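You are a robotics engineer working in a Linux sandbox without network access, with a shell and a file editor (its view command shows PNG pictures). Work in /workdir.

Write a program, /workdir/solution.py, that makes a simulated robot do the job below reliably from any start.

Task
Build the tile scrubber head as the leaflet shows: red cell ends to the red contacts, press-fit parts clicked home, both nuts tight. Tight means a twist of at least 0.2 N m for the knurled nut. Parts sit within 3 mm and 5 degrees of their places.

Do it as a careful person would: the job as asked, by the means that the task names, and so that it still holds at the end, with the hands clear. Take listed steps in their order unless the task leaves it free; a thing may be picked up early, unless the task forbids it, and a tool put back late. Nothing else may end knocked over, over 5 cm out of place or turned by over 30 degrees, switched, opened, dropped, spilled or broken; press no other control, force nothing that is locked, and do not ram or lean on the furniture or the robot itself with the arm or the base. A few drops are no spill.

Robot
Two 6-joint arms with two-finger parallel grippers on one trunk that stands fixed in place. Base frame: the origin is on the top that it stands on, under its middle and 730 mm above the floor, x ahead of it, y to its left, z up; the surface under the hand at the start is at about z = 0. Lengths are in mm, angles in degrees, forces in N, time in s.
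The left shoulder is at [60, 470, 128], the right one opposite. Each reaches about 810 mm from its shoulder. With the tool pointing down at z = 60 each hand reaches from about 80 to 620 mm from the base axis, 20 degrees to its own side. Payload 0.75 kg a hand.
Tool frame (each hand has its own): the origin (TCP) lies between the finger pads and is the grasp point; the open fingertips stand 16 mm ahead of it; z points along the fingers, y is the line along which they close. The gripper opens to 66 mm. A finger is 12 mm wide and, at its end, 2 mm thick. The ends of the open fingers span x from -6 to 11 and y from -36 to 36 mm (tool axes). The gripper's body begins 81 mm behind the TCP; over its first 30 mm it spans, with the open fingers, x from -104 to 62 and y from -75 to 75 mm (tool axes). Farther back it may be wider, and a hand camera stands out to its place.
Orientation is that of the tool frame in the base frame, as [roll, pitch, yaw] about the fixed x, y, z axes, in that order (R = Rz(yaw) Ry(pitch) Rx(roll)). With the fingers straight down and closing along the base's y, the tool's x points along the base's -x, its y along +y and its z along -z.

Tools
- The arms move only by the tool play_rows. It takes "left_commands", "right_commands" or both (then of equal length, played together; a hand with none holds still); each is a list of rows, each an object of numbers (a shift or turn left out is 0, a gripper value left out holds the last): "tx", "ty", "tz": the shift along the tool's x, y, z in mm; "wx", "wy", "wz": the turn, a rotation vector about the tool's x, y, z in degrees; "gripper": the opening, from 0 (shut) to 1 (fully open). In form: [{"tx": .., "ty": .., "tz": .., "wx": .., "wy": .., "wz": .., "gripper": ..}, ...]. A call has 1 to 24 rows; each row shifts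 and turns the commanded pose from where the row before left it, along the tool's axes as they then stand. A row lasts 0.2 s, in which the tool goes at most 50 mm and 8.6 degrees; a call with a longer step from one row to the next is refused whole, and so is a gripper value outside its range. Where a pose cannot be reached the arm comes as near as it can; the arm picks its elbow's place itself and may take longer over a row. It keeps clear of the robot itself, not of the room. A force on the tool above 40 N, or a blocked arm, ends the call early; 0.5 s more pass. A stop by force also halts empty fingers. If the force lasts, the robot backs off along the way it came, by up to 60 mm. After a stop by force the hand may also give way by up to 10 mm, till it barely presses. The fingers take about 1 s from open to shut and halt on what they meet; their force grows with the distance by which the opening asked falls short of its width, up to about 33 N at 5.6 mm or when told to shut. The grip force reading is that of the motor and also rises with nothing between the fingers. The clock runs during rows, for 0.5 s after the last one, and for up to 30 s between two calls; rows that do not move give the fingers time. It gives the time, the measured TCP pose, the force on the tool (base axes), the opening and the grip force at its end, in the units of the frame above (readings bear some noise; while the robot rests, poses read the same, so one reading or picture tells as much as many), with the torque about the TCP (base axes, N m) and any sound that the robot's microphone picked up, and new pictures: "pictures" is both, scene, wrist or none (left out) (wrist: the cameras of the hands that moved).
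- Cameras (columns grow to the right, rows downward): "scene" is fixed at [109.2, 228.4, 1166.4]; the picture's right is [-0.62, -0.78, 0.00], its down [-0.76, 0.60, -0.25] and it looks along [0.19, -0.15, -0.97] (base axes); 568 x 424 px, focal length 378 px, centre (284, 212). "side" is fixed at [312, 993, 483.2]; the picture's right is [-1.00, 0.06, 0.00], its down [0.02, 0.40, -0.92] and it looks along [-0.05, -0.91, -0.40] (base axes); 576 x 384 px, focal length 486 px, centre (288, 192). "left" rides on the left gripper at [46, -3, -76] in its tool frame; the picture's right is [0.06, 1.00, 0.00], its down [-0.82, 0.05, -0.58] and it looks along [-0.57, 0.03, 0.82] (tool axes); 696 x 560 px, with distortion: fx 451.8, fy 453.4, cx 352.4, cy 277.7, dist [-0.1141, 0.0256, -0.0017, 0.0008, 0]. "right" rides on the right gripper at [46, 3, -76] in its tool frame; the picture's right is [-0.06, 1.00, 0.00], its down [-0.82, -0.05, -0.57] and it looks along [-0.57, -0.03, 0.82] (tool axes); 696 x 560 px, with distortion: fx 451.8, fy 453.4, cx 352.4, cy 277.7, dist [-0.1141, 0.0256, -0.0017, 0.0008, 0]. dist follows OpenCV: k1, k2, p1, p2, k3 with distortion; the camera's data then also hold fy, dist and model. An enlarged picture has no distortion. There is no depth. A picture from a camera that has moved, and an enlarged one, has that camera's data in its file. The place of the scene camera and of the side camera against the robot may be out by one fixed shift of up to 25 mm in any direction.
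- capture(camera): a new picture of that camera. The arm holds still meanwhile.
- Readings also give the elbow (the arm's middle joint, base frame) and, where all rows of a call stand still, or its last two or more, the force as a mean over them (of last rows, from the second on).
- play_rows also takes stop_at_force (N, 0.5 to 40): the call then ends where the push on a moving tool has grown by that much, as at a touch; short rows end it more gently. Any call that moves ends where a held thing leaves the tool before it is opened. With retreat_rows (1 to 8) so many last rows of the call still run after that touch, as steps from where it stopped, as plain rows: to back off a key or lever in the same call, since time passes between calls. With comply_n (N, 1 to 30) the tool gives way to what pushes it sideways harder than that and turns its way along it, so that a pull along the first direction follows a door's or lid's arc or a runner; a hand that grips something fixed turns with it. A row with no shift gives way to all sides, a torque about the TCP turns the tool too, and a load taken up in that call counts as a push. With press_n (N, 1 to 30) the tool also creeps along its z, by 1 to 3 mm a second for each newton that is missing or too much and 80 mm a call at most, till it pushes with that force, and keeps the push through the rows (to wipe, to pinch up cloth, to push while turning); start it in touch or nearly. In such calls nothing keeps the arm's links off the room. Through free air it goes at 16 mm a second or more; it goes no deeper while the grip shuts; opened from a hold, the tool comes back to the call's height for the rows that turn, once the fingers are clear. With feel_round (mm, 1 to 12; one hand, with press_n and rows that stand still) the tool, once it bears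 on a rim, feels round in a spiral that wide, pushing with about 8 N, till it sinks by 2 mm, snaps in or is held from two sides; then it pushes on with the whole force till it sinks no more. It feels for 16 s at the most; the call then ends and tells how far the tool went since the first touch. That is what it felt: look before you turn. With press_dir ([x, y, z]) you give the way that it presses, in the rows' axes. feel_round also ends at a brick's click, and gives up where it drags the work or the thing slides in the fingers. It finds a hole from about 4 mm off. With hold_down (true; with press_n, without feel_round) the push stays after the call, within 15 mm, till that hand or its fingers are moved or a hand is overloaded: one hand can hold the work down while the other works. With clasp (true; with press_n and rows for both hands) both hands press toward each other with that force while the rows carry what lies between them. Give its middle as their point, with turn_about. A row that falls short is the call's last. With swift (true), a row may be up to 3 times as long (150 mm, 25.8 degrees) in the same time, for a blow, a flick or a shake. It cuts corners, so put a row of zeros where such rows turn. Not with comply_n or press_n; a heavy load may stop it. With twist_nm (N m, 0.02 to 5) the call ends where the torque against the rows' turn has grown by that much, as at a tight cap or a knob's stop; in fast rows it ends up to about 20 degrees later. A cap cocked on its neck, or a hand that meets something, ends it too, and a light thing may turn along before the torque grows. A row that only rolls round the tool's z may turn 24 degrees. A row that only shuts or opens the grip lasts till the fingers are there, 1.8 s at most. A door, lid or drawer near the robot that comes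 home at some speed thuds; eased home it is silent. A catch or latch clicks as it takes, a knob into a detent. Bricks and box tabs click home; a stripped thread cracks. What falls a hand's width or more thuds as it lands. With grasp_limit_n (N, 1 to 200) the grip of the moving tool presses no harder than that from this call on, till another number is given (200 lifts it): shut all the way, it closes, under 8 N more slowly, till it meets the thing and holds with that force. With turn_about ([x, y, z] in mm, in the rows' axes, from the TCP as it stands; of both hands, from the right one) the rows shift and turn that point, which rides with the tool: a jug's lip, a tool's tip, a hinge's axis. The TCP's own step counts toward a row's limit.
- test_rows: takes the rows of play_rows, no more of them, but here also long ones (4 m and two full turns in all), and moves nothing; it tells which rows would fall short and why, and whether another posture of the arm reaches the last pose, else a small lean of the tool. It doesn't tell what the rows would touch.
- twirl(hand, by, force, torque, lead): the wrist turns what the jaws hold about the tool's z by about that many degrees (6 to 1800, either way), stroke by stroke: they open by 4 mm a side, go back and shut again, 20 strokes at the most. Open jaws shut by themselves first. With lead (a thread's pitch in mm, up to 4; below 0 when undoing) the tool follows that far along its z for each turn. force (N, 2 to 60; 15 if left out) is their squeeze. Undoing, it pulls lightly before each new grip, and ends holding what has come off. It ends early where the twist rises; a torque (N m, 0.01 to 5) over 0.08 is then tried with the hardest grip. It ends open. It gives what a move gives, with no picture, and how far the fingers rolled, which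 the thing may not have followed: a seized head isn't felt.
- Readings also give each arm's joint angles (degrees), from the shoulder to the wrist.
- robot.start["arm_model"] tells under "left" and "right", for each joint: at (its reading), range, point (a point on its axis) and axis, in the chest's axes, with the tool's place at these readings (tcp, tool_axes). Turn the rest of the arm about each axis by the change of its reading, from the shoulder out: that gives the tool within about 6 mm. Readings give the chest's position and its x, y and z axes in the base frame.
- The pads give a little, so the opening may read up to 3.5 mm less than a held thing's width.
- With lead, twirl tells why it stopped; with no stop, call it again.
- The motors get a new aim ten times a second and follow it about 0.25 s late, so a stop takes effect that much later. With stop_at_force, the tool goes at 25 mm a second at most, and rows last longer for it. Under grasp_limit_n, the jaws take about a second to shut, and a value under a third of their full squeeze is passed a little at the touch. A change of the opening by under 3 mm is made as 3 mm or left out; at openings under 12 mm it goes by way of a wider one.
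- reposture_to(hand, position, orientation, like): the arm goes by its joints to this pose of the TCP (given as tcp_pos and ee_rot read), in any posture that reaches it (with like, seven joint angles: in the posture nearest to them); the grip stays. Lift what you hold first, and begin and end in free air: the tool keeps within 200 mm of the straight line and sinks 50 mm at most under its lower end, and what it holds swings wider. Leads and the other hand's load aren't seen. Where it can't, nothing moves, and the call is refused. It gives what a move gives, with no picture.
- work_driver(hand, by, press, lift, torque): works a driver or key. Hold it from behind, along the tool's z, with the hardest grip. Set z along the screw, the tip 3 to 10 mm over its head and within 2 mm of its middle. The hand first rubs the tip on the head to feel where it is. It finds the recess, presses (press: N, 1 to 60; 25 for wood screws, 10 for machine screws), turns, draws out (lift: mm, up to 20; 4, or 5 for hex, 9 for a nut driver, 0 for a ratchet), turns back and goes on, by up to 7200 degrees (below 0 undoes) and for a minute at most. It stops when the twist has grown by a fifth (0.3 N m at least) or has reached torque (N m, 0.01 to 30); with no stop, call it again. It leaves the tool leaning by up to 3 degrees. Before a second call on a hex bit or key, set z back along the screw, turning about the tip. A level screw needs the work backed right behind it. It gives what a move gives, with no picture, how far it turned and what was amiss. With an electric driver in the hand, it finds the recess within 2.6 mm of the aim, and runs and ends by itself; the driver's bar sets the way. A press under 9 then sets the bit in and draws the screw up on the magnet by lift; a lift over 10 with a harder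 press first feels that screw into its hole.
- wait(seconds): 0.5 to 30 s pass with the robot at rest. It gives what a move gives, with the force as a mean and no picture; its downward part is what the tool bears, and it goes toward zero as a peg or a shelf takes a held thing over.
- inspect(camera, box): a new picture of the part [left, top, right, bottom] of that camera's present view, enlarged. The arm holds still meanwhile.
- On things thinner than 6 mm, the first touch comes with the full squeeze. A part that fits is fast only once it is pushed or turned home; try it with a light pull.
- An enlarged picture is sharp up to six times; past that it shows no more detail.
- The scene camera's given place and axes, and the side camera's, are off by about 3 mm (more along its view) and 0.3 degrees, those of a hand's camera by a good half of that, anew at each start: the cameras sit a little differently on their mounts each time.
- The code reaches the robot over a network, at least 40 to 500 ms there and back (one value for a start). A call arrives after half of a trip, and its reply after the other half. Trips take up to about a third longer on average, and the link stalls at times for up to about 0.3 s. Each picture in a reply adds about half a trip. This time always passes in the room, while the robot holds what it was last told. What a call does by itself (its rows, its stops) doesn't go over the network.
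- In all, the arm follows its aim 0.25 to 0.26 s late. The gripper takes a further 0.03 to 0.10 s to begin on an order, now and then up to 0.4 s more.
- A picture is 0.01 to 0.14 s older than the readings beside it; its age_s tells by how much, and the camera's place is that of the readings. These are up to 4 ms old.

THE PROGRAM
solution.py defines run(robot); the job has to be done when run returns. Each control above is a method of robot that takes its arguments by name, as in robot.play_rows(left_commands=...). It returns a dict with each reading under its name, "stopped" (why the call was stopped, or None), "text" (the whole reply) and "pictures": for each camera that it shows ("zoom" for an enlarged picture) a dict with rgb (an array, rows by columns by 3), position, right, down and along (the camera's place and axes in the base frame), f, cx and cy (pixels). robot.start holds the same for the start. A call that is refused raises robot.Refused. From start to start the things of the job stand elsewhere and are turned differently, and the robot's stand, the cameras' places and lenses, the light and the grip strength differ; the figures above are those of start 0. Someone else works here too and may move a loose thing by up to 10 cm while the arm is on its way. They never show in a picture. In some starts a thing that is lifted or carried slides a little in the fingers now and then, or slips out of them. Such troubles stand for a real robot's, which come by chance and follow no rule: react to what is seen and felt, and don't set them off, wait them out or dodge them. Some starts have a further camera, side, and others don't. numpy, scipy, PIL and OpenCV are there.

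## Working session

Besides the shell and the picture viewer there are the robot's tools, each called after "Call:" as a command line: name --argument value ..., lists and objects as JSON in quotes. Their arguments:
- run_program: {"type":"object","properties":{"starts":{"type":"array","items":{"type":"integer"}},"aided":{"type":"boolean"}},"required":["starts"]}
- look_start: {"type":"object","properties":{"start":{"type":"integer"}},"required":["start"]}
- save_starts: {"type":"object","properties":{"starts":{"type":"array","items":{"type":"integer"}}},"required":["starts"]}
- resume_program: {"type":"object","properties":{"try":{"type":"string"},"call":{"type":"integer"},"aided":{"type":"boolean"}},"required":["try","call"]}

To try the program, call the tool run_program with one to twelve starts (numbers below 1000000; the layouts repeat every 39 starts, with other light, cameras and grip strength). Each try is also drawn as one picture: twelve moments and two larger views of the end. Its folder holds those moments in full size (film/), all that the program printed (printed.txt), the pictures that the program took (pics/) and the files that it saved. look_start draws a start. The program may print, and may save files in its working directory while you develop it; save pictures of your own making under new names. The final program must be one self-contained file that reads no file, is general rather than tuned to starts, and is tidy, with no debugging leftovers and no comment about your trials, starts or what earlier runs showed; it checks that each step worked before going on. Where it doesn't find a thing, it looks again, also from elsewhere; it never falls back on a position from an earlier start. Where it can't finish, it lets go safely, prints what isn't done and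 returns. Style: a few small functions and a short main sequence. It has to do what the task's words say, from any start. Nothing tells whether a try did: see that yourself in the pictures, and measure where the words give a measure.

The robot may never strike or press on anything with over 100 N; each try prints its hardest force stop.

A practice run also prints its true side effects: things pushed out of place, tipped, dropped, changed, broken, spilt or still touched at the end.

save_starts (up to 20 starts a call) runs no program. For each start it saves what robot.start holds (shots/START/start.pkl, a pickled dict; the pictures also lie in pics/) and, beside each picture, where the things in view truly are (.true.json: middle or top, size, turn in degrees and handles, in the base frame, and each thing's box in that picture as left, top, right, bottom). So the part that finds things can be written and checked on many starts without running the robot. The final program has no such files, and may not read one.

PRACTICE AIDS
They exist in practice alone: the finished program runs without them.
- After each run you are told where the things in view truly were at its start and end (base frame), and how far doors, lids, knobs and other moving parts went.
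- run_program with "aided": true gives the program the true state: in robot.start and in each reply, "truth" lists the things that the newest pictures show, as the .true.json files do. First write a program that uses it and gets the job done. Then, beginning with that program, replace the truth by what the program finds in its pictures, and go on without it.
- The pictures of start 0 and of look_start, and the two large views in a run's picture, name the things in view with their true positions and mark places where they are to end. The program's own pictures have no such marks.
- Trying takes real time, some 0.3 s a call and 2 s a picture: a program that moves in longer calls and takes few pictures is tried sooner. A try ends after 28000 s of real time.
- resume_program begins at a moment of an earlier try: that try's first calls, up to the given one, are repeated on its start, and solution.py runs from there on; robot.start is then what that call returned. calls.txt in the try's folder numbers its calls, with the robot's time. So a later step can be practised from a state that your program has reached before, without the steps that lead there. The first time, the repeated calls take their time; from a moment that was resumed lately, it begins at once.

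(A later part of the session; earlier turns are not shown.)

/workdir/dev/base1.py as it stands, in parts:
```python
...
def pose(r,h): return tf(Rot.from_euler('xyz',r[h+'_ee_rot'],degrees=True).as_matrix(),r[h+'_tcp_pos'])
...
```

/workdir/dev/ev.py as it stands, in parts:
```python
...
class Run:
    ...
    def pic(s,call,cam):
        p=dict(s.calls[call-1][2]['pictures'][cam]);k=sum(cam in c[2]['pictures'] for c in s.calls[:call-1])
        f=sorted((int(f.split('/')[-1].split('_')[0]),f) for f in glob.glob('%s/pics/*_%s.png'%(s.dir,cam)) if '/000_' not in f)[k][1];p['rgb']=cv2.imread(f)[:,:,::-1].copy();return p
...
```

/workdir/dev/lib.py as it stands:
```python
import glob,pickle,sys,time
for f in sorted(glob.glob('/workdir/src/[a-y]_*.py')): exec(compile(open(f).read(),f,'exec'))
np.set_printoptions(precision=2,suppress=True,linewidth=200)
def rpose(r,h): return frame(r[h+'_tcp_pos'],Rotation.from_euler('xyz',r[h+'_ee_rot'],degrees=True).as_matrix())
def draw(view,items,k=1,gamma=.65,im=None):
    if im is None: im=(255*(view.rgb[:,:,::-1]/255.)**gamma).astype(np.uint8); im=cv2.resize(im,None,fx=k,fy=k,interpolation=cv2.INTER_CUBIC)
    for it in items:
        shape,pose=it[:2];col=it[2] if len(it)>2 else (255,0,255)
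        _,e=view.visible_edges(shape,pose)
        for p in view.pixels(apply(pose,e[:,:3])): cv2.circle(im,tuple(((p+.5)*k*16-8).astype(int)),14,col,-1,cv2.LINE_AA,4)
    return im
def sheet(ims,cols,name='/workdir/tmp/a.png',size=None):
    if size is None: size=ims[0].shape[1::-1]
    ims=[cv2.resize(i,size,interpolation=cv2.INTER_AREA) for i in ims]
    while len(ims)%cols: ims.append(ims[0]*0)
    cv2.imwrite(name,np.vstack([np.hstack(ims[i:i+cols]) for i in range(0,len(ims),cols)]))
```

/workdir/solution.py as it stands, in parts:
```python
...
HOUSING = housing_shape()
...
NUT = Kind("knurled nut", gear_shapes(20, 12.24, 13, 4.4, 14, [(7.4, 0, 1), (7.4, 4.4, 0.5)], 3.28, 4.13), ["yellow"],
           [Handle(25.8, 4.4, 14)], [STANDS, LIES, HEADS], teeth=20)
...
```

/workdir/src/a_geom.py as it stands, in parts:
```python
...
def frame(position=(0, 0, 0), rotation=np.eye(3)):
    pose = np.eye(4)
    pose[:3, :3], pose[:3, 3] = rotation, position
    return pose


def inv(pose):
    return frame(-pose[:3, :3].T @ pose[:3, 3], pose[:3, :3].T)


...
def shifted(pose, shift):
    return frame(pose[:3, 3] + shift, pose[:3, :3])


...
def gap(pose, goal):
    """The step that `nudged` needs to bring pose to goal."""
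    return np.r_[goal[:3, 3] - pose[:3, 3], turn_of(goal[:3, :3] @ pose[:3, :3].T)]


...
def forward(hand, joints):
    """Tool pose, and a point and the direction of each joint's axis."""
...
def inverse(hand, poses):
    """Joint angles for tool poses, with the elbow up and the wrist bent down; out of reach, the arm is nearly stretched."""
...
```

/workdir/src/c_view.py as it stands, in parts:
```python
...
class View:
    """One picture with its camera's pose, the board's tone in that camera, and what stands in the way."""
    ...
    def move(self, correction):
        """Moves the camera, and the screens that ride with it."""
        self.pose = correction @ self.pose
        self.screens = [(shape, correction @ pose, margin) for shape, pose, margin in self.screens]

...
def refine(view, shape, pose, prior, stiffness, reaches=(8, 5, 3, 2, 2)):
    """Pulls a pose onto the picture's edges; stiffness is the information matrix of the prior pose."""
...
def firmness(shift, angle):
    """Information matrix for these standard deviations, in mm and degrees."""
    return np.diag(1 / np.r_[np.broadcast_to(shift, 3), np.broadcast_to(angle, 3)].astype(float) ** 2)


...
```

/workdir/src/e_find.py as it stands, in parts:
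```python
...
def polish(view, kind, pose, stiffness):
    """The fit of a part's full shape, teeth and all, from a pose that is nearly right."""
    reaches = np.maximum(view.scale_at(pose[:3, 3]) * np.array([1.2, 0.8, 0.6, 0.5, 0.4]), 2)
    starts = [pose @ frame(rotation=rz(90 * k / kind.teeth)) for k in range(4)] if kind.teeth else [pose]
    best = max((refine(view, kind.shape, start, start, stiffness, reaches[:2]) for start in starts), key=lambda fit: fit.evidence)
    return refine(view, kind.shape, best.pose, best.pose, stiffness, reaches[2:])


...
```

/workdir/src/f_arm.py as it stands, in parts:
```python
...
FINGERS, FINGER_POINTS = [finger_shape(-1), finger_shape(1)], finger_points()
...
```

View /workdir/tmp/a.png

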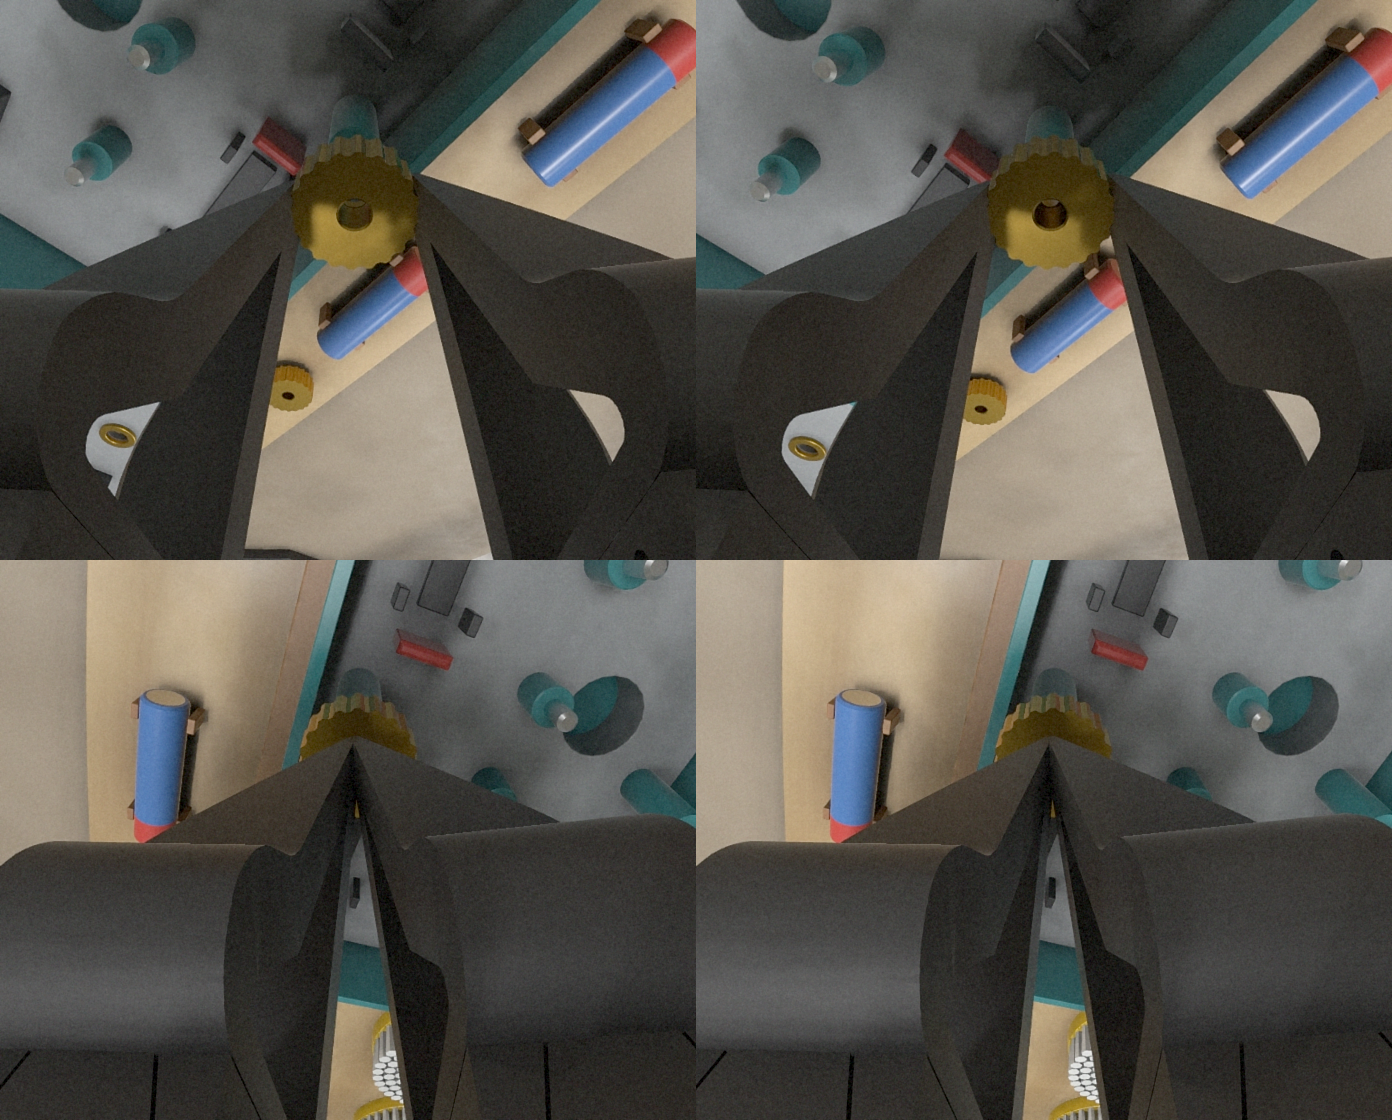

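```bash
cd /workdir && cat > tmp/a.py <<'E'
__name__='x';exec(open('/workdir/tmp/jd.py').read())
R=Run('011:5')
e=[e for e in R.events if e['call']==81][0]
print(e['errors'])
for c in (81,83,99,101):
    r=R.calls[c-1][2]
    if 'right' not in r['pictures']: continue
    q=inverse('right',rpose(r,'right'));E=e['errors'];T=shifted(forward('right',q+E[:6]+E[9:])[0],E[6:9]-e['origin'])
    v=View(R.pic(c,'right'),T@R.mounts['right'],[(sh,T@frame((0,k*r['right_gripper_width']/2,0)),1.2) for sh,k in zip(FINGERS,(-1,1))],e['board'])
    f=refine(v,HOUSING,np.eye(4),np.eye(4),firmness(3,1),(16,10,6,4,3,2));print(c,'housing',f.score,gap(np.eye(4),f.pose));v.move(inv(f.pose))
    for z in range(56,76,2):
        g=polish(v,NUT,frame((-56,0,z)),firmness((.2,.2,2),(1,1,5)));print('   ',z,'%.2f %.0f'%(g.score,g.evidence),g.pose[:3,3])
E
python3 tmp/a.py | cut -c1-200; cat runs/011_start5/printed.txt | head; tail -5 runs/011_start5/trace.txt | cut -c1-200
```

```text
[-0.53 -0.75  0.34  3.41  1.68  0.47  6.46 -9.31 -2.56 -0.1  -0.06  0.02  0.13 -0.04  0.03]
81 housing 0.4962377905696729 [ 0.11 -0.09 -2.29 -0.19 -0.09  0.08]
    56 0.18 -9 [-55.99   0.02  56.48]
    58 0.24 -1 [-56.     0.04  58.41]
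    60 0.27 2 [-55.92  -0.03  59.87]
    62 0.15 -10 [-55.96  -0.01  61.19]
    64 0.17 -9 [-56.03   0.02  64.56]
    66 0.39 14 [-56.01   0.01  68.47]
    68 0.57 29 [-55.91  -0.15  70.74]
    70 0.60 33 [-55.9   -0.14  71.08]
    72 0.58 33 [-55.89  -0.13  71.13]
    74 0.21 -6 [-55.99   0.    72.87]
83 housing 0.6185560100066844 [ 0.33 -0.22 -2.44  0.16 -0.27 -0.04]
    56 0.27 3 [-56.    -0.04  56.53]
    58 0.32 4 [-56.02   0.01  58.88]
    60 0.35 6 [-56.11   0.02  59.41]
    62 0.25 2 [-55.99   0.04  62.04]
    64 0.34 7 [-55.93  -0.05  65.37]
    66 0.52 19 [-55.93  -0.01  68.31]
    68 0.54 21 [-55.95   0.06  68.55]
    70 0.57 23 [-55.97   0.12  69.17]
    72 0.55 19 [-56.02   0.15  70.08]
    74 0.20 -2 [-56.03  -0.03  74.53]
99 housing 0.6157724350946447 [ 0.12  0.23 -2.33  0.12 -0.15  0.12]
    56 0.31 7 [-56.    -0.03  57.77]
    58 0.32 9 [-56.02   0.02  58.78]
    60 0.32 7 [-56.02   0.06  59.34]
    62 0.26 0 [-55.98   0.07  61.26]
    64 0.31 5 [-55.98  -0.04  64.07]
    66 0.58 31 [-55.96   0.03  68.45]
    68 0.60 32 [-55.98   0.12  69.4 ]
    70 0.62 33 [-56.01   0.15  70.17]
    72 0.61 32 [-56.02   0.18  70.65]
    74 0.30 3 [-56.03   0.03  73.56]
  96  215.8 STOPPED the jaws are shut, and hold nothing
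  96  215.8 TWIRL time: 215.8 | left_tcp_pos: [17.9, 211.1, 245.4] | left_ee_rot: [178.9, -0.2, -9.6] | left_contact_force: [-0.5, 0.0, 0.2] | left_mean force: [-0.09, -0.15, 0.09] | left_moment: [0.0
  99  219.8   register True s0.61 [ 0.4 -0.1 -0.   0.   0.  -0.2]
  99  219.8   SEATED s0.27 [-0.  -0.   0.9  0.2 -0.1 -0. ]
 103  233.0 END cpu 17
```

```bash
cd /workdir && for s in 2 1; do echo == $s; grep -v register runs/011_start$s/trace.txt | cut -c1-170 | head -60; done
```

```text
== 2
  11    5.5 survey origin [388.9   7.8  17. ] missing ['brush lock']
  25   61.8 PART fuse [44. 78. 25.] cpu 13
  29   77.2   sight fuse True T m0.83 s0.62 tilt 90 [-70.2 161.4   7. ] moved [3.6 4.1 0. ] arm [ 0.9 -0.   0.3  0.1 -0.4 -0.1]
  31   82.6   sight fuse True T m0.88 s0.69 tilt 90 [-72.2 159.5   7.1] moved [-2.  -1.9  0.1] arm [ 0.1  0.9 -2.1  0.3  0.1 -0.1]
  33   87.9   sight fuse True T m0.89 s0.66 tilt 90 [-68.3 162.2   7. ] moved [ 3.9  2.7 -0.1] arm [ 0.7  0.5  0.8  0.2 -0.3 -0.1]
  35   93.4   sight fuse True T m0.82 s0.57 tilt 90 [-73.  158.5   6.9] moved [-4.7 -3.7 -0. ] arm [-0.5  0.1 -0.3 -0.   0.1  0. ]
  35   93.4 SETBACK in approach the part is not seen the same way twice
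  37   95.9   fingers 66 -> 66.0 tip [-66.7 163.   73.7]
  49  106.1 survey origin [388.9   7.8  17. ] missing ['brush lock']
  49  106.1 PART fuse [44. 78. 25.] cpu 27
  52  129.6   sight fuse True T m0.83 s0.64 tilt 90 [-68.4 162.7   7. ] moved [5.6 5.5 0. ] arm [ 0.6  1.1 -0.   0.4 -0.1 -0. ]
  54  135.1   sight fuse True T m0.89 s0.69 tilt 90 [-72.4 160.    7.1] moved [-4.1 -2.7  0.1] arm [ 0.1  0.7 -1.4  0.3  0.  -0.1]
  56  140.5   sight fuse True T m0.90 s0.67 tilt 90 [-67.7 162.6   7. ] moved [ 4.8  2.6 -0.1] arm [ 0.5  0.3  0.3  0.3 -0.2 -0. ]
  58  145.9   sight fuse True T m0.84 s0.67 tilt 90 [-72.3 160.5   7.1] moved [-4.6 -2.2  0.1] arm [ 0.1  0.6 -1.9  0.2  0.   0. ]
  58  145.9 SETBACK in approach the part is not seen the same way twice
  58  145.9 GAVE UP the part is not seen the same way twice
  60  148.4   fingers 66 -> 66.0 tip [-67.7 165.7  69.9]
  72  158.5 survey origin [388.9   7.8  17. ] missing ['brush lock']
  72  158.5 PART cell [-43.   87.5  36.3] cpu 41
  74  177.8   sight cell True T m0.64 s0.75 tilt 90 [-120.6   60.2   12.7] moved [ 1.9  0.1 -0.3] arm [ 0.6 -1.1  3.4 -0.5 -0.3 -0. ]
  74  177.8  grip left w18 tooltilt 0 q [ 62.  28.  87.   0.  67. -26.]
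  77  182.5   sight cell True  m0.53 s0.61 tilt 90 [-120.6   60.8   12.9] moved [0.  0.5 0.3] arm [-0.1  0.1  0.6 -0.   0.1 -0. ]
  78  184.7   settle n1 [-0.1 -0.2 -1.4  0.  -0.2  0.1]
  80  187.4   fingers 0 -> 16.5 tip [-121.1   61.4    4.9]
  82  190.2   hold s0.61 slid [ 0.  -0.1 -0.2  0.   1.1 -0.1] at [-122.    95.1   33.8] ax [  0.5 -57.3] F [-1.2 -0.4 -9.5] w16.5
  82  190.2  place SEAT tooltilt 1 q [ 54.  34.  72.   1.  75. -35.]
  84  193.4 Traceback (most recent call last):
  File "solution.py", line 1768, in run
    try: _run(Rec(robot))
         ~~~~^^^^^^^^^^^^
  File "solution.py", line 1685, in run
    persist(bench, fit_part, bench, seat)
    ~~~~~~~^^^^^^^^^^^^^^^^^^^^^^^^^^^^^^
  File "solution.py", line 1757, in persist
    try: return _persist(bench,step,*d,tries=TRIES)
                ~~~~~~~~^^^^^^^^^^^^^^^^^^^^^^^^^^^
  File "solution.py", line 1670, in persist
    return step(*details)
  File "solution.py", line 1715, in g
    try: r=f(*a,**k)
           ~^^^^^^^^
  File "solution.py", line 1643, in fit_part
    return (screw_down if seat.kind is NUT else insert)(bench, arm, seat, placing, route.grounds[arm])
           ~~~~~~~~~~~~~~~~~~~~~~~~~~~~~~~~~~~~~~~~~~~~^^^^^^^^^^^^^^^^^^^^^^^^^^^^^^^^^^^^^^^^^^^^^^^
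  File "solution.py", line 1587, in insert
    height = line_up(bench, arm, seat, placing, ground)[2, 3] - placing[2, 3]
             ~~~~~~~^^^^^^^^^^^^^^^^^^^^^^^^^^^^^^^^^^^
  File "solution.py", line 1567, in line_up
    pose = measure(bench, arm)
  File "solution.py", line 1557, in measure
    check_hold(arm, view, doubt, [(bench.assembly(), np.eye(4), -0.3)])
    ~~~~~~~~~~^^^^^^^^^^^^^^^^^^^^^^^^^^^^^^^^^^^^^^^^^^^^^^^^^^^^^^^^^
  File "solution.py", line 1715, in g
    try: r=f(*a,**k)
           ~^^^^^^^^
  File "solution.py", line 1533, in check_hold
    wider = search(view, kind, view.likeness(kind.colours), swung, 8.0, turned_spread(tool, (3, 1, 3), (2, 6, 4)), 5)
                               ~~~~~~~~~~~~~^^^^^^^^^^^^^^
  File "solution.py", line 343, in likeness
    self.paint(like, shape, pose, 0)
== 1
  15    5.5 survey origin [395.6 -41.9  17. ] missing []
  30   61.0 PART control module [ 44. -55.  25.] cpu 13
  32   64.9   sight control module True T m0.97 s0.84 tilt 0 [130.7 -67.2  12.9] moved [ 1.9  1.8 -0.3] arm [-0.1  0.6  2.6  0.1  0.1  0.1]
  32   64.9  grip right w34 tooltilt 8 q [  39.   49.   49.   -5.   77. -139.]
  34   68.0   sight control module True  m0.90 s0.76 tilt 0 [130.3 -67.3  13. ] moved [-0.3 -0.1  0.1] arm [-0.3 -0.2 -0.9 -0.   0.1 -0. ]
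  35   70.1   settle n1 [-0.7 -0.9 -2.1 -0.1 -0.   0.1]
  37   73.3   settle n1 [-0.  -0.  -0.5  0.  -0.  -0.3]
  38   74.5   fingers 0 -> 32.8 tip [131.  -67.5  10.8]
  40   77.3   hold s0.73 slid [ 0.7 -0.2 -0.2  0.1 -0.1 -0. ] at [129.4 -66.9  21. ] ax [0.5 0.2] F [-1.3 -1.3 -6. ] w32.8
  40   77.3  place SEAT tooltilt 8 q [42. 45. 52.  5. 90. 43.]
  43   85.5   hold s0.76 slid [ 0.4 -0.1 -1.2 -0.2 -0.2  0. ] at [ 40.1 -58.2  43.5] ax [1.1 0.8] F [-4.1 -2.9  2.8] w32.8
  47   93.7   settle n4 [ 1.3 -1.7  0.4  0.  -0.1  0.3]
  48   94.5   hold s0.75 slid [-0. -0. -0.  0. -0. -0.] at [ 45.1 -56.8  37.1] ax [-0.3 -0.1] F [-6.2 -7.1 -0.3] w32.8
  52  102.7   settle n4 [-0.2 -0.1  1.3  0.  -0.2 -0.2]
  53  103.5   hold s0.77 slid [ 0.1 -0.  -0.   0.   0.2  0.1] at [ 43.5 -54.4  38.6] ax [-0.2 -0.1] F [-2.7 -3.2  2. ] w32.8
  54  105.5   settle n1 [ 0.3 -0.2  1.1  0.2  0.2  0. ]
  55  106.3   hold s0.75 slid [-0.1 -0.   0.   0.  -0.2  0. ] at [ 44.6 -55.2  38.8] ax [-0.3 -0.4] F [-5.6 -5.3  1.7] w32.8
  57  109.2   hold s0.78 slid [-0.1 -0.   0.1  0.1 -0.   0.1] at [ 43.9 -55.5  33.2] ax [0.1 0.1] F [-12.  -10.8   4.6] w32.8
  59  111.9   hold s0.76 slid [ 0.1 -0.   0.   0.1  0.1 -0. ] at [ 43.7 -54.7  29. ] ax [0.1 0. ] F [ 9.9  8.2 17.8] w32.8
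  61  114.0   hold s0.75 slid [-0.  -0.   0.   0.1  0.   0. ] at [ 43.7 -54.8  27.2] ax [0.1 0.1] F [-8.1 -8.1  8.9] w32.8
  63  116.2   hold s0.74 slid [ 0. -0. -0.  0.  0. -0.] at [ 43.6 -54.9  26.6] ax [0.1 0. ] F [ 7.8  5.6 23.3] w32.8
  65  118.2   hold s0.75 slid [-0.1 -0.   0.1  0.1 -0.   0.1] at [ 43.7 -54.9  26.5] ax [0.1 0.2] F [-8.9 -8.1 22.9] w32.8
  67  121.2   fingers 40 -> 39.8 tip [ 44.3 -54.3  38.8]
  69  123.8   SEATED s0.77 [-0.   0.3  0.6 -0.7  1.3  0.8]
  69  123.8 PART motor [26.8 18.   5. ] cpu 15
  74  140.5   sight motor True T m0.68 s0.59 tilt 0 [131.6 334.2  22.4] moved [ 0.2 -0.7 -2.9] arm [ 0.8 -0.   2.  -0.1 -0.2  0. ]
  76  146.3   sight motor True T m0.79 s0.76 tilt 0 [133.3 334.5  22.3] moved [ 1.7  0.2 -0.1] arm [ 1.3 -0.   4.3 -0.4 -0.5  0.2]
  76  146.3  grip left w28 tooltilt 15 q [ 17.  26.  88.  11.  56. 134.]
  78  149.1   sight motor True  m0.77 s0.72 tilt 0 [132.2 334.8  22.4] moved [-1.1  0.3  0.1] arm [ 0.2 -0.4  0.7 -0.2 -0.1  0.1]
  80  153.0   settle n1 [-1.1 -0.3 -0.9 -0.1  0.3  0.1]
  81  154.2   fingers 0 -> 26.6 tip [131.6 333.   21.6]
  83  156.8   hold s0.61 slid [ 0.6 -0.3 -1.1  0.5  0.4  0.1] at [131.  334.3  22.8] ax [-0.2 -0.4] F [ 1.3  1.1 -9.5] w26.6
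  83  156.8  place SEAT tooltilt 15 q [  58.   52.   40.  -11.   77. -131.]
  86  168.2   hold s0.53 slid [-1.2  0.1  1.9 -0.2 -1.1 -0.1] at [23.4 20.7 29.8] ax [ 1.3 -0.8] F [-2.2  3.   1.6] w26.5
  90  176.3   settle n4 [ 0.1  0.3 -1.1  0.1  0.1 -0.2]
  91  177.2   hold s0.53 slid [-0.7  0.1  0.6 -0.1 -0.3 -0. ] at [26.5 18.2 26.7] ax [0.2 0.1] F [  9.5 -15.1  -2. ] w26.5
  95  185.3   settle n4 [-0.3 -0.2 -5.3  0.2  0.1 -0.1]
  96  186.1   hold s0.52 slid [-0.   0.   0.  -0.1 -0.  -0. ] at [26.6 17.6 23.1] ax [0.  0.1] F [ 18.4 -28.5   0.5] w26.5
 100  194.2   settle n4 [-1.7 -1.1  0.8 -0.2 -0.4 -0.3]
 101  195.0   hold s0.55 slid [-0.   0.   0.  -0.  -0.1 -0. ] at [25.4 16.5 29.9] ax [-0.5  0.5] F [ 17.4 -27.3   1.1] w26.5
 105  203.1   settle n4 [ 0.2  0.5 -0.2 -0.1  0.1  0.1]
 106  203.9   hold s0.54 slid [ 0.1  0.1 -0.1 -0.1  0.1 -0. ] at [27.2 18.2 28.1] ax [-0.2  0.5] F [ 18.2 -28.1   2. ] w26.5
 108  206.8   hold s0.50 slid [ 0.1 -0.   0.1 -0.   0.2  0. ] at [24.7 19.  18.2] ax [-0.4  0.1] F [ 5.1 -6.7  4.8] w26.5
 110  210.1   hold s0.53 slid [ 0.2  0.  -0.  -0.1  0.1 -0. ] at [25.5 18.3  6.2] ax [-1.1  0.3] F [  7.8 -12.9   7.9] w26.5
 112  212.3   hold s0.52 slid [ 0.1  0.1 -0.1 -0.1  0.  -0. ] at [25.5 18.2  6.2] ax [-1.2  0.3] F [ 2.  -2.9  6.9] w26.5
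 114  214.7   hold s0.53 slid [-0.2  0.  -0.1 -0.  -0.6 -0. ] at [25.7 18.5  3.1] ax [-0.8  0.2] F [ 12.7 -18.8  13.5] w26.5
 116  217.1   hold s0.54 slid [-0.2  0.  -0.1 -0.1 -0.4 -0. ] at [25.6 18.5  3.2] ax [-0.6  0.2] F [ 5.5 -8.5 17.1] w26.5
 118  219.5   hold s0.55 slid [-0.   0.  -0.  -0.1 -0.2 -0. ] at [25.7 18.5  3.1] ax [-0.7  0.2] F [-3.9  6.8 18.5] w26.5
 120  221.6   fingers 34 -> 33.5 tip [27.1 19.1 26.7]
 122  224.2   SEATED s0.63 [-0.9  0.3 -2.5  0.3  0.8  0. ]
 122  224.2 PART pinion [26.8 18.  40.1] cpu 20
 125  232.6   sight pinion True T m0.57 s0.34 tilt 0 [119.2 425.5   8. ] moved [-0.3  0.7  0. ] arm [-0.2  0.  -1.5  0.   0.3  0. ]
 125  232.6  grip left w11 tooltilt 15 q [ 12.  19. 102.  -3.  45.   9.]
 127  235.6   sight pinion True  m0.48 s0.40 tilt 0 [116.1 425.1   8.2] moved [-3.1 -0.4  0.2] arm [-1.7  0.3 -3.8  0.2  0.5  0. ]
 128  237.8   settle n1 [ 0.3  0.3  0.5 -0.1 -0.2 -0. ]
 130  239.9   fingers 0 -> 11.5 tip [118.2 425.1   8.5]
 132  242.6   hold s0.39 slid [-0.5 -0.2 -0.9  0.6 -4.4 -0.2] at [115.  424.4  24.1] ax [-3.9  1.2] F [ 1.9  1.3 -8.7] w11.5
 132  242.6  place STAGE tilt 0 tooltilt 11 q [78. 48. 54.  0. 68. -7.]
 134  248.8   hold s0.57 slid [ 2.  -0.1 -4.9  0.2  1.7 -0. ] at [-213.3  -55.    -2.9] ax [ 0.4 -2.3] F [-3.8 15.2  1.2] w11.5
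 136  252.9   settle n2 [-0.6 -2.3  0.6 -0.3  0.1  0. ]
```

```bash
cd /workdir && for s in 3 8 9; do echo == $s; grep -v -E 'register|File|~~|return|persist|\^' runs/011_start$s/trace.txt | cut -c1-170 | head -42; done
```

```text
== 3
  14    5.4 survey origin [397.    1.5  17. ] missing []
  28   62.1 PART drive gear [ 0.  60.  40.1] cpu 13
  31   71.7   sight drive gear True T m0.54 s0.40 tilt 0 [ 62.8 177.   25.2] moved [0.8 1.3 0.2] arm [ 0.2  0.1 -4.   0.1  0.2  0.1]
  31   71.7  grip left w11 tooltilt 0 q [ 36.  32.  75.  -0.  74. -45.]
  33   74.7   sight drive gear False  m0.35 s0.36 tilt 0 [ 62.8 177.   25.2] moved [0. 0. 0.] arm [-0.2  0.2 -0.5 -0.  -0.  -0. ]
  33   74.7 SETBACK in pick the part is not where it was seen
  35   77.4   fingers 39 -> 39.0 tip [ 61.9 175.9  45.5]
  49   83.5 survey origin [397.    1.5  17. ] missing []
  49   83.5 PART drive gear [ 0.  60.  40.1] cpu 25
  52  107.2   sight drive gear True T m0.46 s0.37 tilt 0 [ 62.8 173.2  25.1] moved [ 0.5 -0.8  0.1] arm [-0.1 -0.  -1.8  0.   0.2  0.1]
  55  115.3   sight drive gear True T m0.49 s0.42 tilt 0 [ 63.9 177.3  25.1] moved [1.1 4.2 0. ] arm [-0.4  0.2 -2.   0.1  0.3  0. ]
  57  121.7   sight drive gear True T m0.53 s0.40 tilt 0 [ 61.5 175.   25.1] moved [-2.4 -2.3 -0. ] arm [-0.2  0.4 -1.9  0.1  0.2  0.1]
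  57  121.7  grip left w11 tooltilt 0 q [36. 32. 75. -0. 73. 26.]
  59  126.0   sight drive gear True  m0.41 s0.38 tilt 0 [ 58.4 175.8  25.2] moved [-3.1  0.7  0.1] arm [-1.2 -0.1 -3.8 -0.   0.4 -0. ]
  60  128.3   settle n1 [ 0.6  0.9  0.1 -0.4 -0.3 -0.3]
  62  131.2   fingers 0 -> 11.0 tip [ 57.8 175.6  21.1]
  64  134.1   hold s0.48 slid [-1.1 -0.2  0.3 -0.1 -1.1 -0. ] at [ 59.6 174.4  25.3] ax [-1.5 -0.2] F [-0.9  0.2 -7.4] w11.0
  64  134.1  place SEAT tooltilt 1 q [50. 39. 56.  0. 87. 32.]
  66  137.6   hold s0.52 slid [-0.2  0.   0.1 -0.1 -0.2 -0. ] at [-0.5 58.7 74.1] ax [-0.5  0.4] F [0.5 1.3 3.8] w11.0
  70  145.9   settle n4 [-1.   0.6 -1.5 -0.1  0.  -0.1]
  71  146.8   hold s0.52 slid [ 0.8  0.1 -0.  -0.3  1.4 -0. ] at [-1.5 60.3 57. ] ax [ 1.  -0.2] F [ 3.  -2.1  6.1] w11.0
  74  153.2   settle n3 [ 0.2  0.4  0.6  0.  -0.   0.2]
  75  154.1   hold s0.53 slid [ 0.2  0.2  0.  -0.2  0.4 -0. ] at [ 0.5 60.3 58.4] ax [-0.2  0. ] F [1.1 0.8 8.8] w11.0
  77  156.9 Traceback (most recent call last):
    try: _run(Rec(robot))
    try: r=f(*a,**k)
    height = measure(bench, arm)[2, 3] - placing[2, 3]
    check_hold(arm, view, doubt, [(bench.assembly(), np.eye(4), -0.3)])
    try: r=f(*a,**k)
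    wider = search(view, kind, view.likeness(kind.colours), swung, 8.0, turned_spread(tool, (3, 1, 3), (2, 6, 4)), 5)
    self.paint(like, shape, pose, 0)
    for solid in shape.solids:
AttributeError: 'Group' object has no attribute 'solids'

  77  156.9 END cpu 29
== 8
  15    5.6 survey origin [403.7  -1.3  17. ] missing []
  29   63.6 PART motor [26.8 18.   5. ] cpu 13
  32   74.3   sight motor True T m0.28 s0.25 tilt 90 [155.1 338.1  13.9] moved [  8.1 -11.8  -0.1] arm [ 0.7 -0.   1.1 -0.1 -0.1  0.1]
  35   85.1   sight motor True T m0.23 s0.23 tilt 90 [149.3 348.4  13.8] moved [-5.7 10.2 -0.1] arm [ 0.4 -0.2  1.8  0.  -0.1 -0. ]
  38   95.2   sight motor True T m0.25 s0.22 tilt 90 [149.7 346.7  14. ] moved [ 0.4 -1.6  0.2] arm [ 0.3  0.1  0.2 -0.1 -0.1  0. ]
  38   95.2  grip left w28 tooltilt 52 q [  -7.   27.  106.   77.   51. -124.]
  40   99.2   sight motor True  m0.82 s0.57 tilt 90 [149.4 347.3  13.9] moved [-0.3  0.6 -0.1] arm [ 0.3 -0.3  0.1  0.1 -0.   0. ]
  41  100.4   fingers 38 -> 38.0 tip [150.5 349.7  30.7]
  43  103.3   fingers 0 -> 26.6 tip [146.9 349.1  10.5]
  45  106.1   hold s0.63 slid [ 0.2  0.4 -0.8 -0.8 -0.1 -0.6] at [159.3 328.5  38.1] ax [-27.4  50.3] F [ 3.2 -1.5 -9.5] w26.6
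  45  106.1  place SEAT tooltilt 38 q [  59.   32.   85.  -37.   44. -114.]
  48  114.5   hold s0.60 slid [ 0.2 -0.   0.1  0.1  0.4  0.1] at [26.5 18.5 36.9] ax [-0.4 -0.2] F [-3.7  7.   1.6] w26.4
  52  123.2   settle n4 [-1.2 -0.4  1.1 -0.  -0.1 -0.2]
  53  124.1   hold s0.57 slid [-0.1 -0.  -0.1  0.1 -0.2  0.1] at [25.3 16.9 28.9] ax [0.  0.2] F [ 0.7 -1.2  4.2] w26.4
  54  126.4   settle n1 [-0.3 -0.1 -0.2  0.2  0.  -0.1]
  55  127.3   hold s0.59 slid [ 0.1  0.   0.1 -0.   0.2 -0. ] at [26.7 17.7 28.6] ax [-0.4  0.1] F [ 0.6 -0.2  4.9] w26.4
  57  130.3   hold s0.60 slid [-0.   0.1  0.3 -0.1  0.1 -0. ] at [27.  18.3 15.8] ax [-0.1 -0.6] F [-3.3  7.4  1.8] w26.4
  59  133.4   hold s0.59 slid [-0.1 -0.1 -0.2 -0.  -0.2 -0. ] at [27.3 17.6  7.1] ax [-0.2 -0.7] F [-5.3  5.3 10.7] w26.4
  61  135.8   hold s0.61 slid [ 0.3  0.1  0.3 -0.1  0.8 -0.1] at [27.7 17.5  7. ] ax [-1.2 -0.4] F [-4.6  3.5 13.2] w26.4
  63  138.1   hold s0.61 slid [0.5 0.  0.6 0.  1.3 0. ] at [28.5 17.4  6.7] ax [-3.  -0.6] F [  6.4 -15.9  22.3] w26.4
  65  140.4   hold s0.62 slid [ 0.4 -0.   0.5  0.1  1.   0. ] at [28.9 17.3  6.4] ax [-4.2 -0.7] F [ 3.7 -9.  24.5] w26.4
  67  142.8   fingers 34 -> 33.2 tip [29.7 14.3 32.7]
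  69  145.7   SEATED s0.61 [ 2.2 -0.7 -3.9 -0.1 -2.9 -0. ]
  69  145.7 PART pinion [26.8 18.  40.1] cpu 19
  72  155.4   sight pinion True T m0.54 s0.27 tilt 0 [ 60.5 396.    8. ] moved [ 2.  -0.6  0. ] arm [-0.5  0.4 -0.8  0.1  0.4  0. ]
  72  155.4  grip left w11 tooltilt 8 q [  9.  13. 110.   1.  51.  20.]
  74  158.8   sight pinion True  m0.69 s0.43 tilt 0 [ 57.4 395.5   8.2] moved [-3.  -0.5  0.1] arm [-1.3 -0.2 -2.4  0.   0.4  0. ]
  75  161.1   settle n1 [ 0.5  0.1  0.3  0.2 -0.2 -0.4]
  77  163.6   fingers 0 -> 12.0 tip [ 57.7 396.6   9.2]
  79  166.5   hold s0.60 slid [ 2.4 -0.3 -6.3  1.1 -1.6 -0.1] at [ 56.2 395.9  32.1] ax [-2.2  0.8] F [ 1.2  0.6 -8.3] w11.8
  79  166.5  place SEAT tooltilt 6 q [50. 47. 45.  2. 83. 11.]
  81  171.1   hold s0.57 slid [ 0.4  0.2 -0.8 -0.1  0.1  0. ] at [24.3 20.1 61.6] ax [ 0.2 -0.2] F [-16.6  19.6  -4.7] w11.8
  85  179.6   settle n4 [ 2.  -0.2  4.2 -0.3 -0.4  0.3]
  86  180.5 Traceback (most recent call last):
    try: _run(Rec(robot))
    try: r=f(*a,**k)
    height = line_up(bench, arm, seat, placing, ground)[2, 3] - placing[2, 3]
    pose = measure(bench, arm)
    check_hold(arm, view, doubt, [(bench.assembly(), np.eye(4), -0.3)])
    try: r=f(*a,**k)
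    wider = search(view, kind, view.likeness(kind.colours), swung, 8.0, turned_spread(tool, (3, 1, 3), (2, 6, 4)), 5)
    self.paint(like, shape, pose, 0)
== 9
  12    5.8 survey origin [405.3   9.   17. ] missing ['motor']
  27   66.0 PART drive gear [ 0.  60.  40.1] cpu 13
  31   81.1   sight drive gear True T m0.53 s0.40 tilt 0 [ 62.4 171.8  33.4] moved [ 0.9 -2.7  8.4] arm [0.5 0.2 0.1 0.  0.  0. ]
  31   81.1  grip left w11 tooltilt 0 q [ 36.  31.  77.   1.  72. 115.]
  33   84.3   sight drive gear True  m0.55 s0.48 tilt 1 [ 62.2 171.8  32.8] moved [-0.2 -0.  -0.6] arm [-0.1 -0.  -0.5 -0.   0.  -0. ]
  35   88.0   fingers 0 -> 11.1 tip [ 61.7 172.2  28.2]
  37   91.0   hold s0.46 slid [-0.5 -0.3  1.9  0.3  0.3  0. ] at [ 61.3 174.3  28.5] ax [ 0.4 -0.2] F [-1.7  0.8 -8.3] w11.1
  37   91.0  place SEAT tooltilt 0 q [50. 37. 60.  1. 83.  5.]
  39   97.5 Traceback (most recent call last):
    try: _run(Rec(robot))
    try: r=f(*a,**k)
    height = line_up(bench, arm, seat, placing, ground)[2, 3] - placing[2, 3]
    pose = measure(bench, arm)
    check_hold(arm, view, doubt, [(bench.assembly(), np.eye(4), -0.3)])
    try: r=f(*a,**k)
    wider = search(view, kind, view.likeness(kind.colours), swung, 8.0, turned_spread(tool, (3, 1, 3), (2, 6, 4)), 5)
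    self.paint(like, shape, pose, 0)
    for solid in shape.solids:
AttributeError: 'Group' object has no attribute 'solids'

  39   97.5 END cpu 14
```

```bash
cd /workdir && ls runs/002_start1 runs/002_start1/pics runs/003_start2/pics runs/004_start0/pics | head -90 | tr '\n' ' '; python3 dev/ev.py 011:2:29,31,33,35,74,77,82 011:8:32,35,38,40,61,65,69 011:1:112,114,122
```

```text
runs/002_start1: pics  runs/002_start1/pics: 000_left.json 000_left.png 000_right.json 000_right.png 000_scene.json 000_scene.png 000_side.json 000_side.png  runs/003_start2/pics: 000_left.json 000_left.png 000_right.json 000_right.png 000_scene.json 000_scene.png 000_side.json 000_side.png 001_zoom.json 001_zoom.png 002_zoom.json 002_zoom.png 003_zoom.json 003_zoom.png 004_zoom.json 004_zoom.png 005_zoom.json 005_zoom.png 006_zoom.json 006_zoom.png 007_zoom.json 007_zoom.png 008_zoom.json 008_zoom.png  runs/004_start0/pics: 000_left.json 000_left.png 000_right.json 000_right.png 000_scene.json 000_scene.png 000_side.json 000_side.png 004_left.json 004_left.png 009_left.json 009_left.png 052_left.json 052_left.png 054_left.json 054_left.png 055_left.json 055_left.png 056_left.json 056_left.png 058_left.json 058_left.png 059_left.json 059_left.png 060_left.json 060_left.png 062_left.json 062_left.png 063_left.json 063_left.png 064_left.json 064_left.png 066_left.json 066_left.png 067_left.json 067_left.png 070_scene.json 070_scene.png 071_right.json 071_right.png 072_right.json 072_right.png 073_right.json 073_right.png 075_right.json 075_right.png 076_right.json 076_right.png 077_right.json 077_right.png 
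```

View /workdir/tmp/a.png

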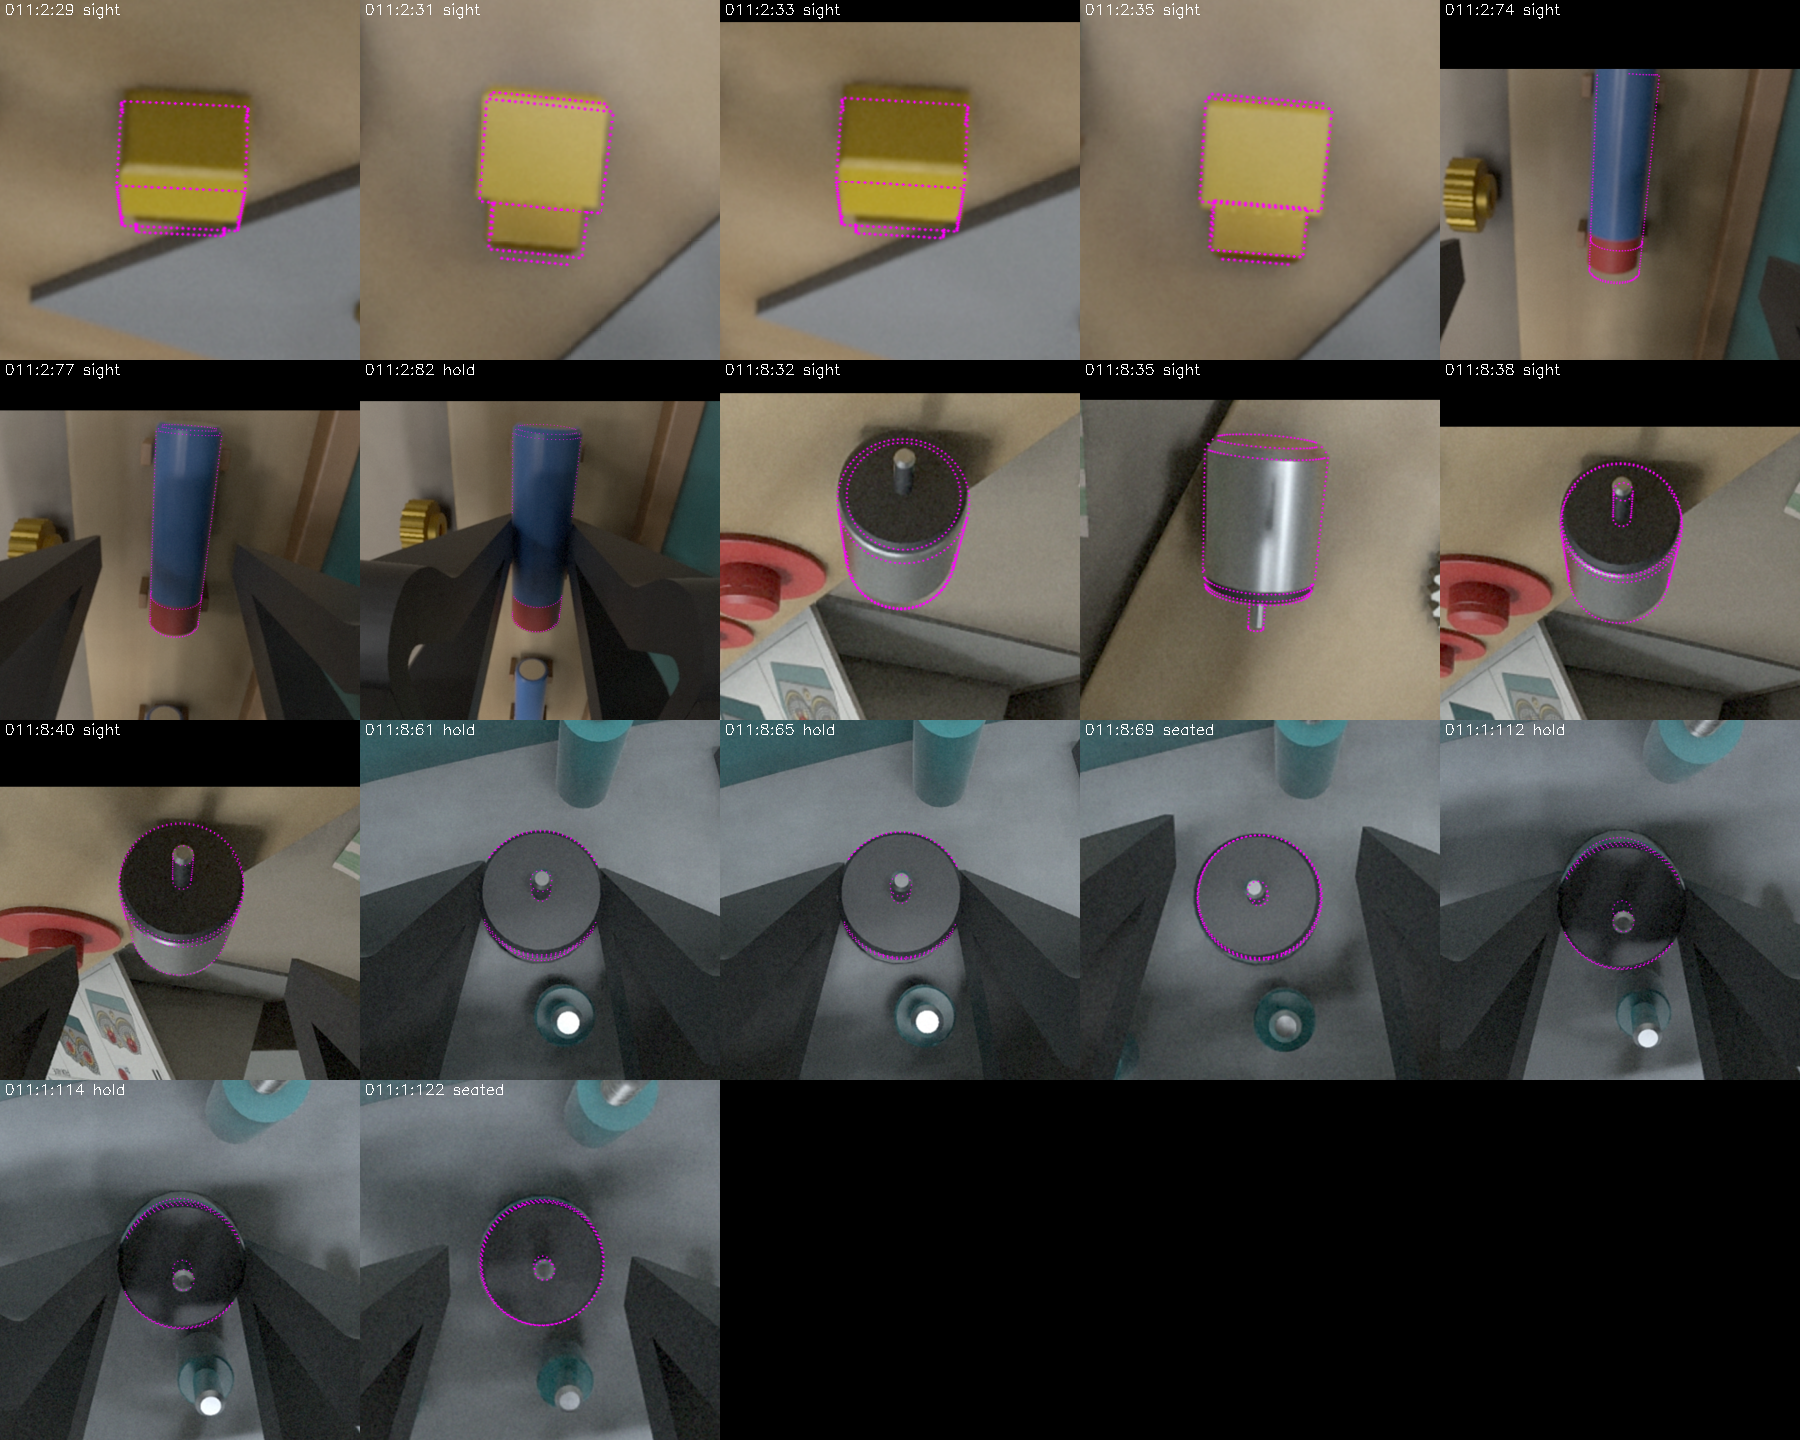

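```bash
cd /workdir && python3 - <<'E'
import cv2,numpy as np,glob
ims=[cv2.imread(f) for f in sorted(glob.glob('runs/003_start2/pics/*zoom.png'))]
print([i.shape for i in ims])
ims=[cv2.resize(i,(480,340)) for i in ims]+[]
cv2.imwrite('tmp/a.png',np.vstack([np.hstack(ims[:4]),np.hstack(ims[4:8])]))
ims=[cv2.resize(cv2.imread(f),(232,186)) for f in sorted(glob.glob('runs/004_start0/pics/*_left.png'))]
while len(ims)%7: ims.append(ims[0]*0)
cv2.imwrite('tmp/b.png',np.vstack([np.hstack(ims[i:i+7]) for i in range(0,len(ims),7)]))
E
```

```text
[(424, 568, 3), (424, 568, 3), (424, 568, 3), (424, 568, 3), (424, 568, 3), (424, 568, 3), (424, 568, 3), (424, 568, 3)]
```

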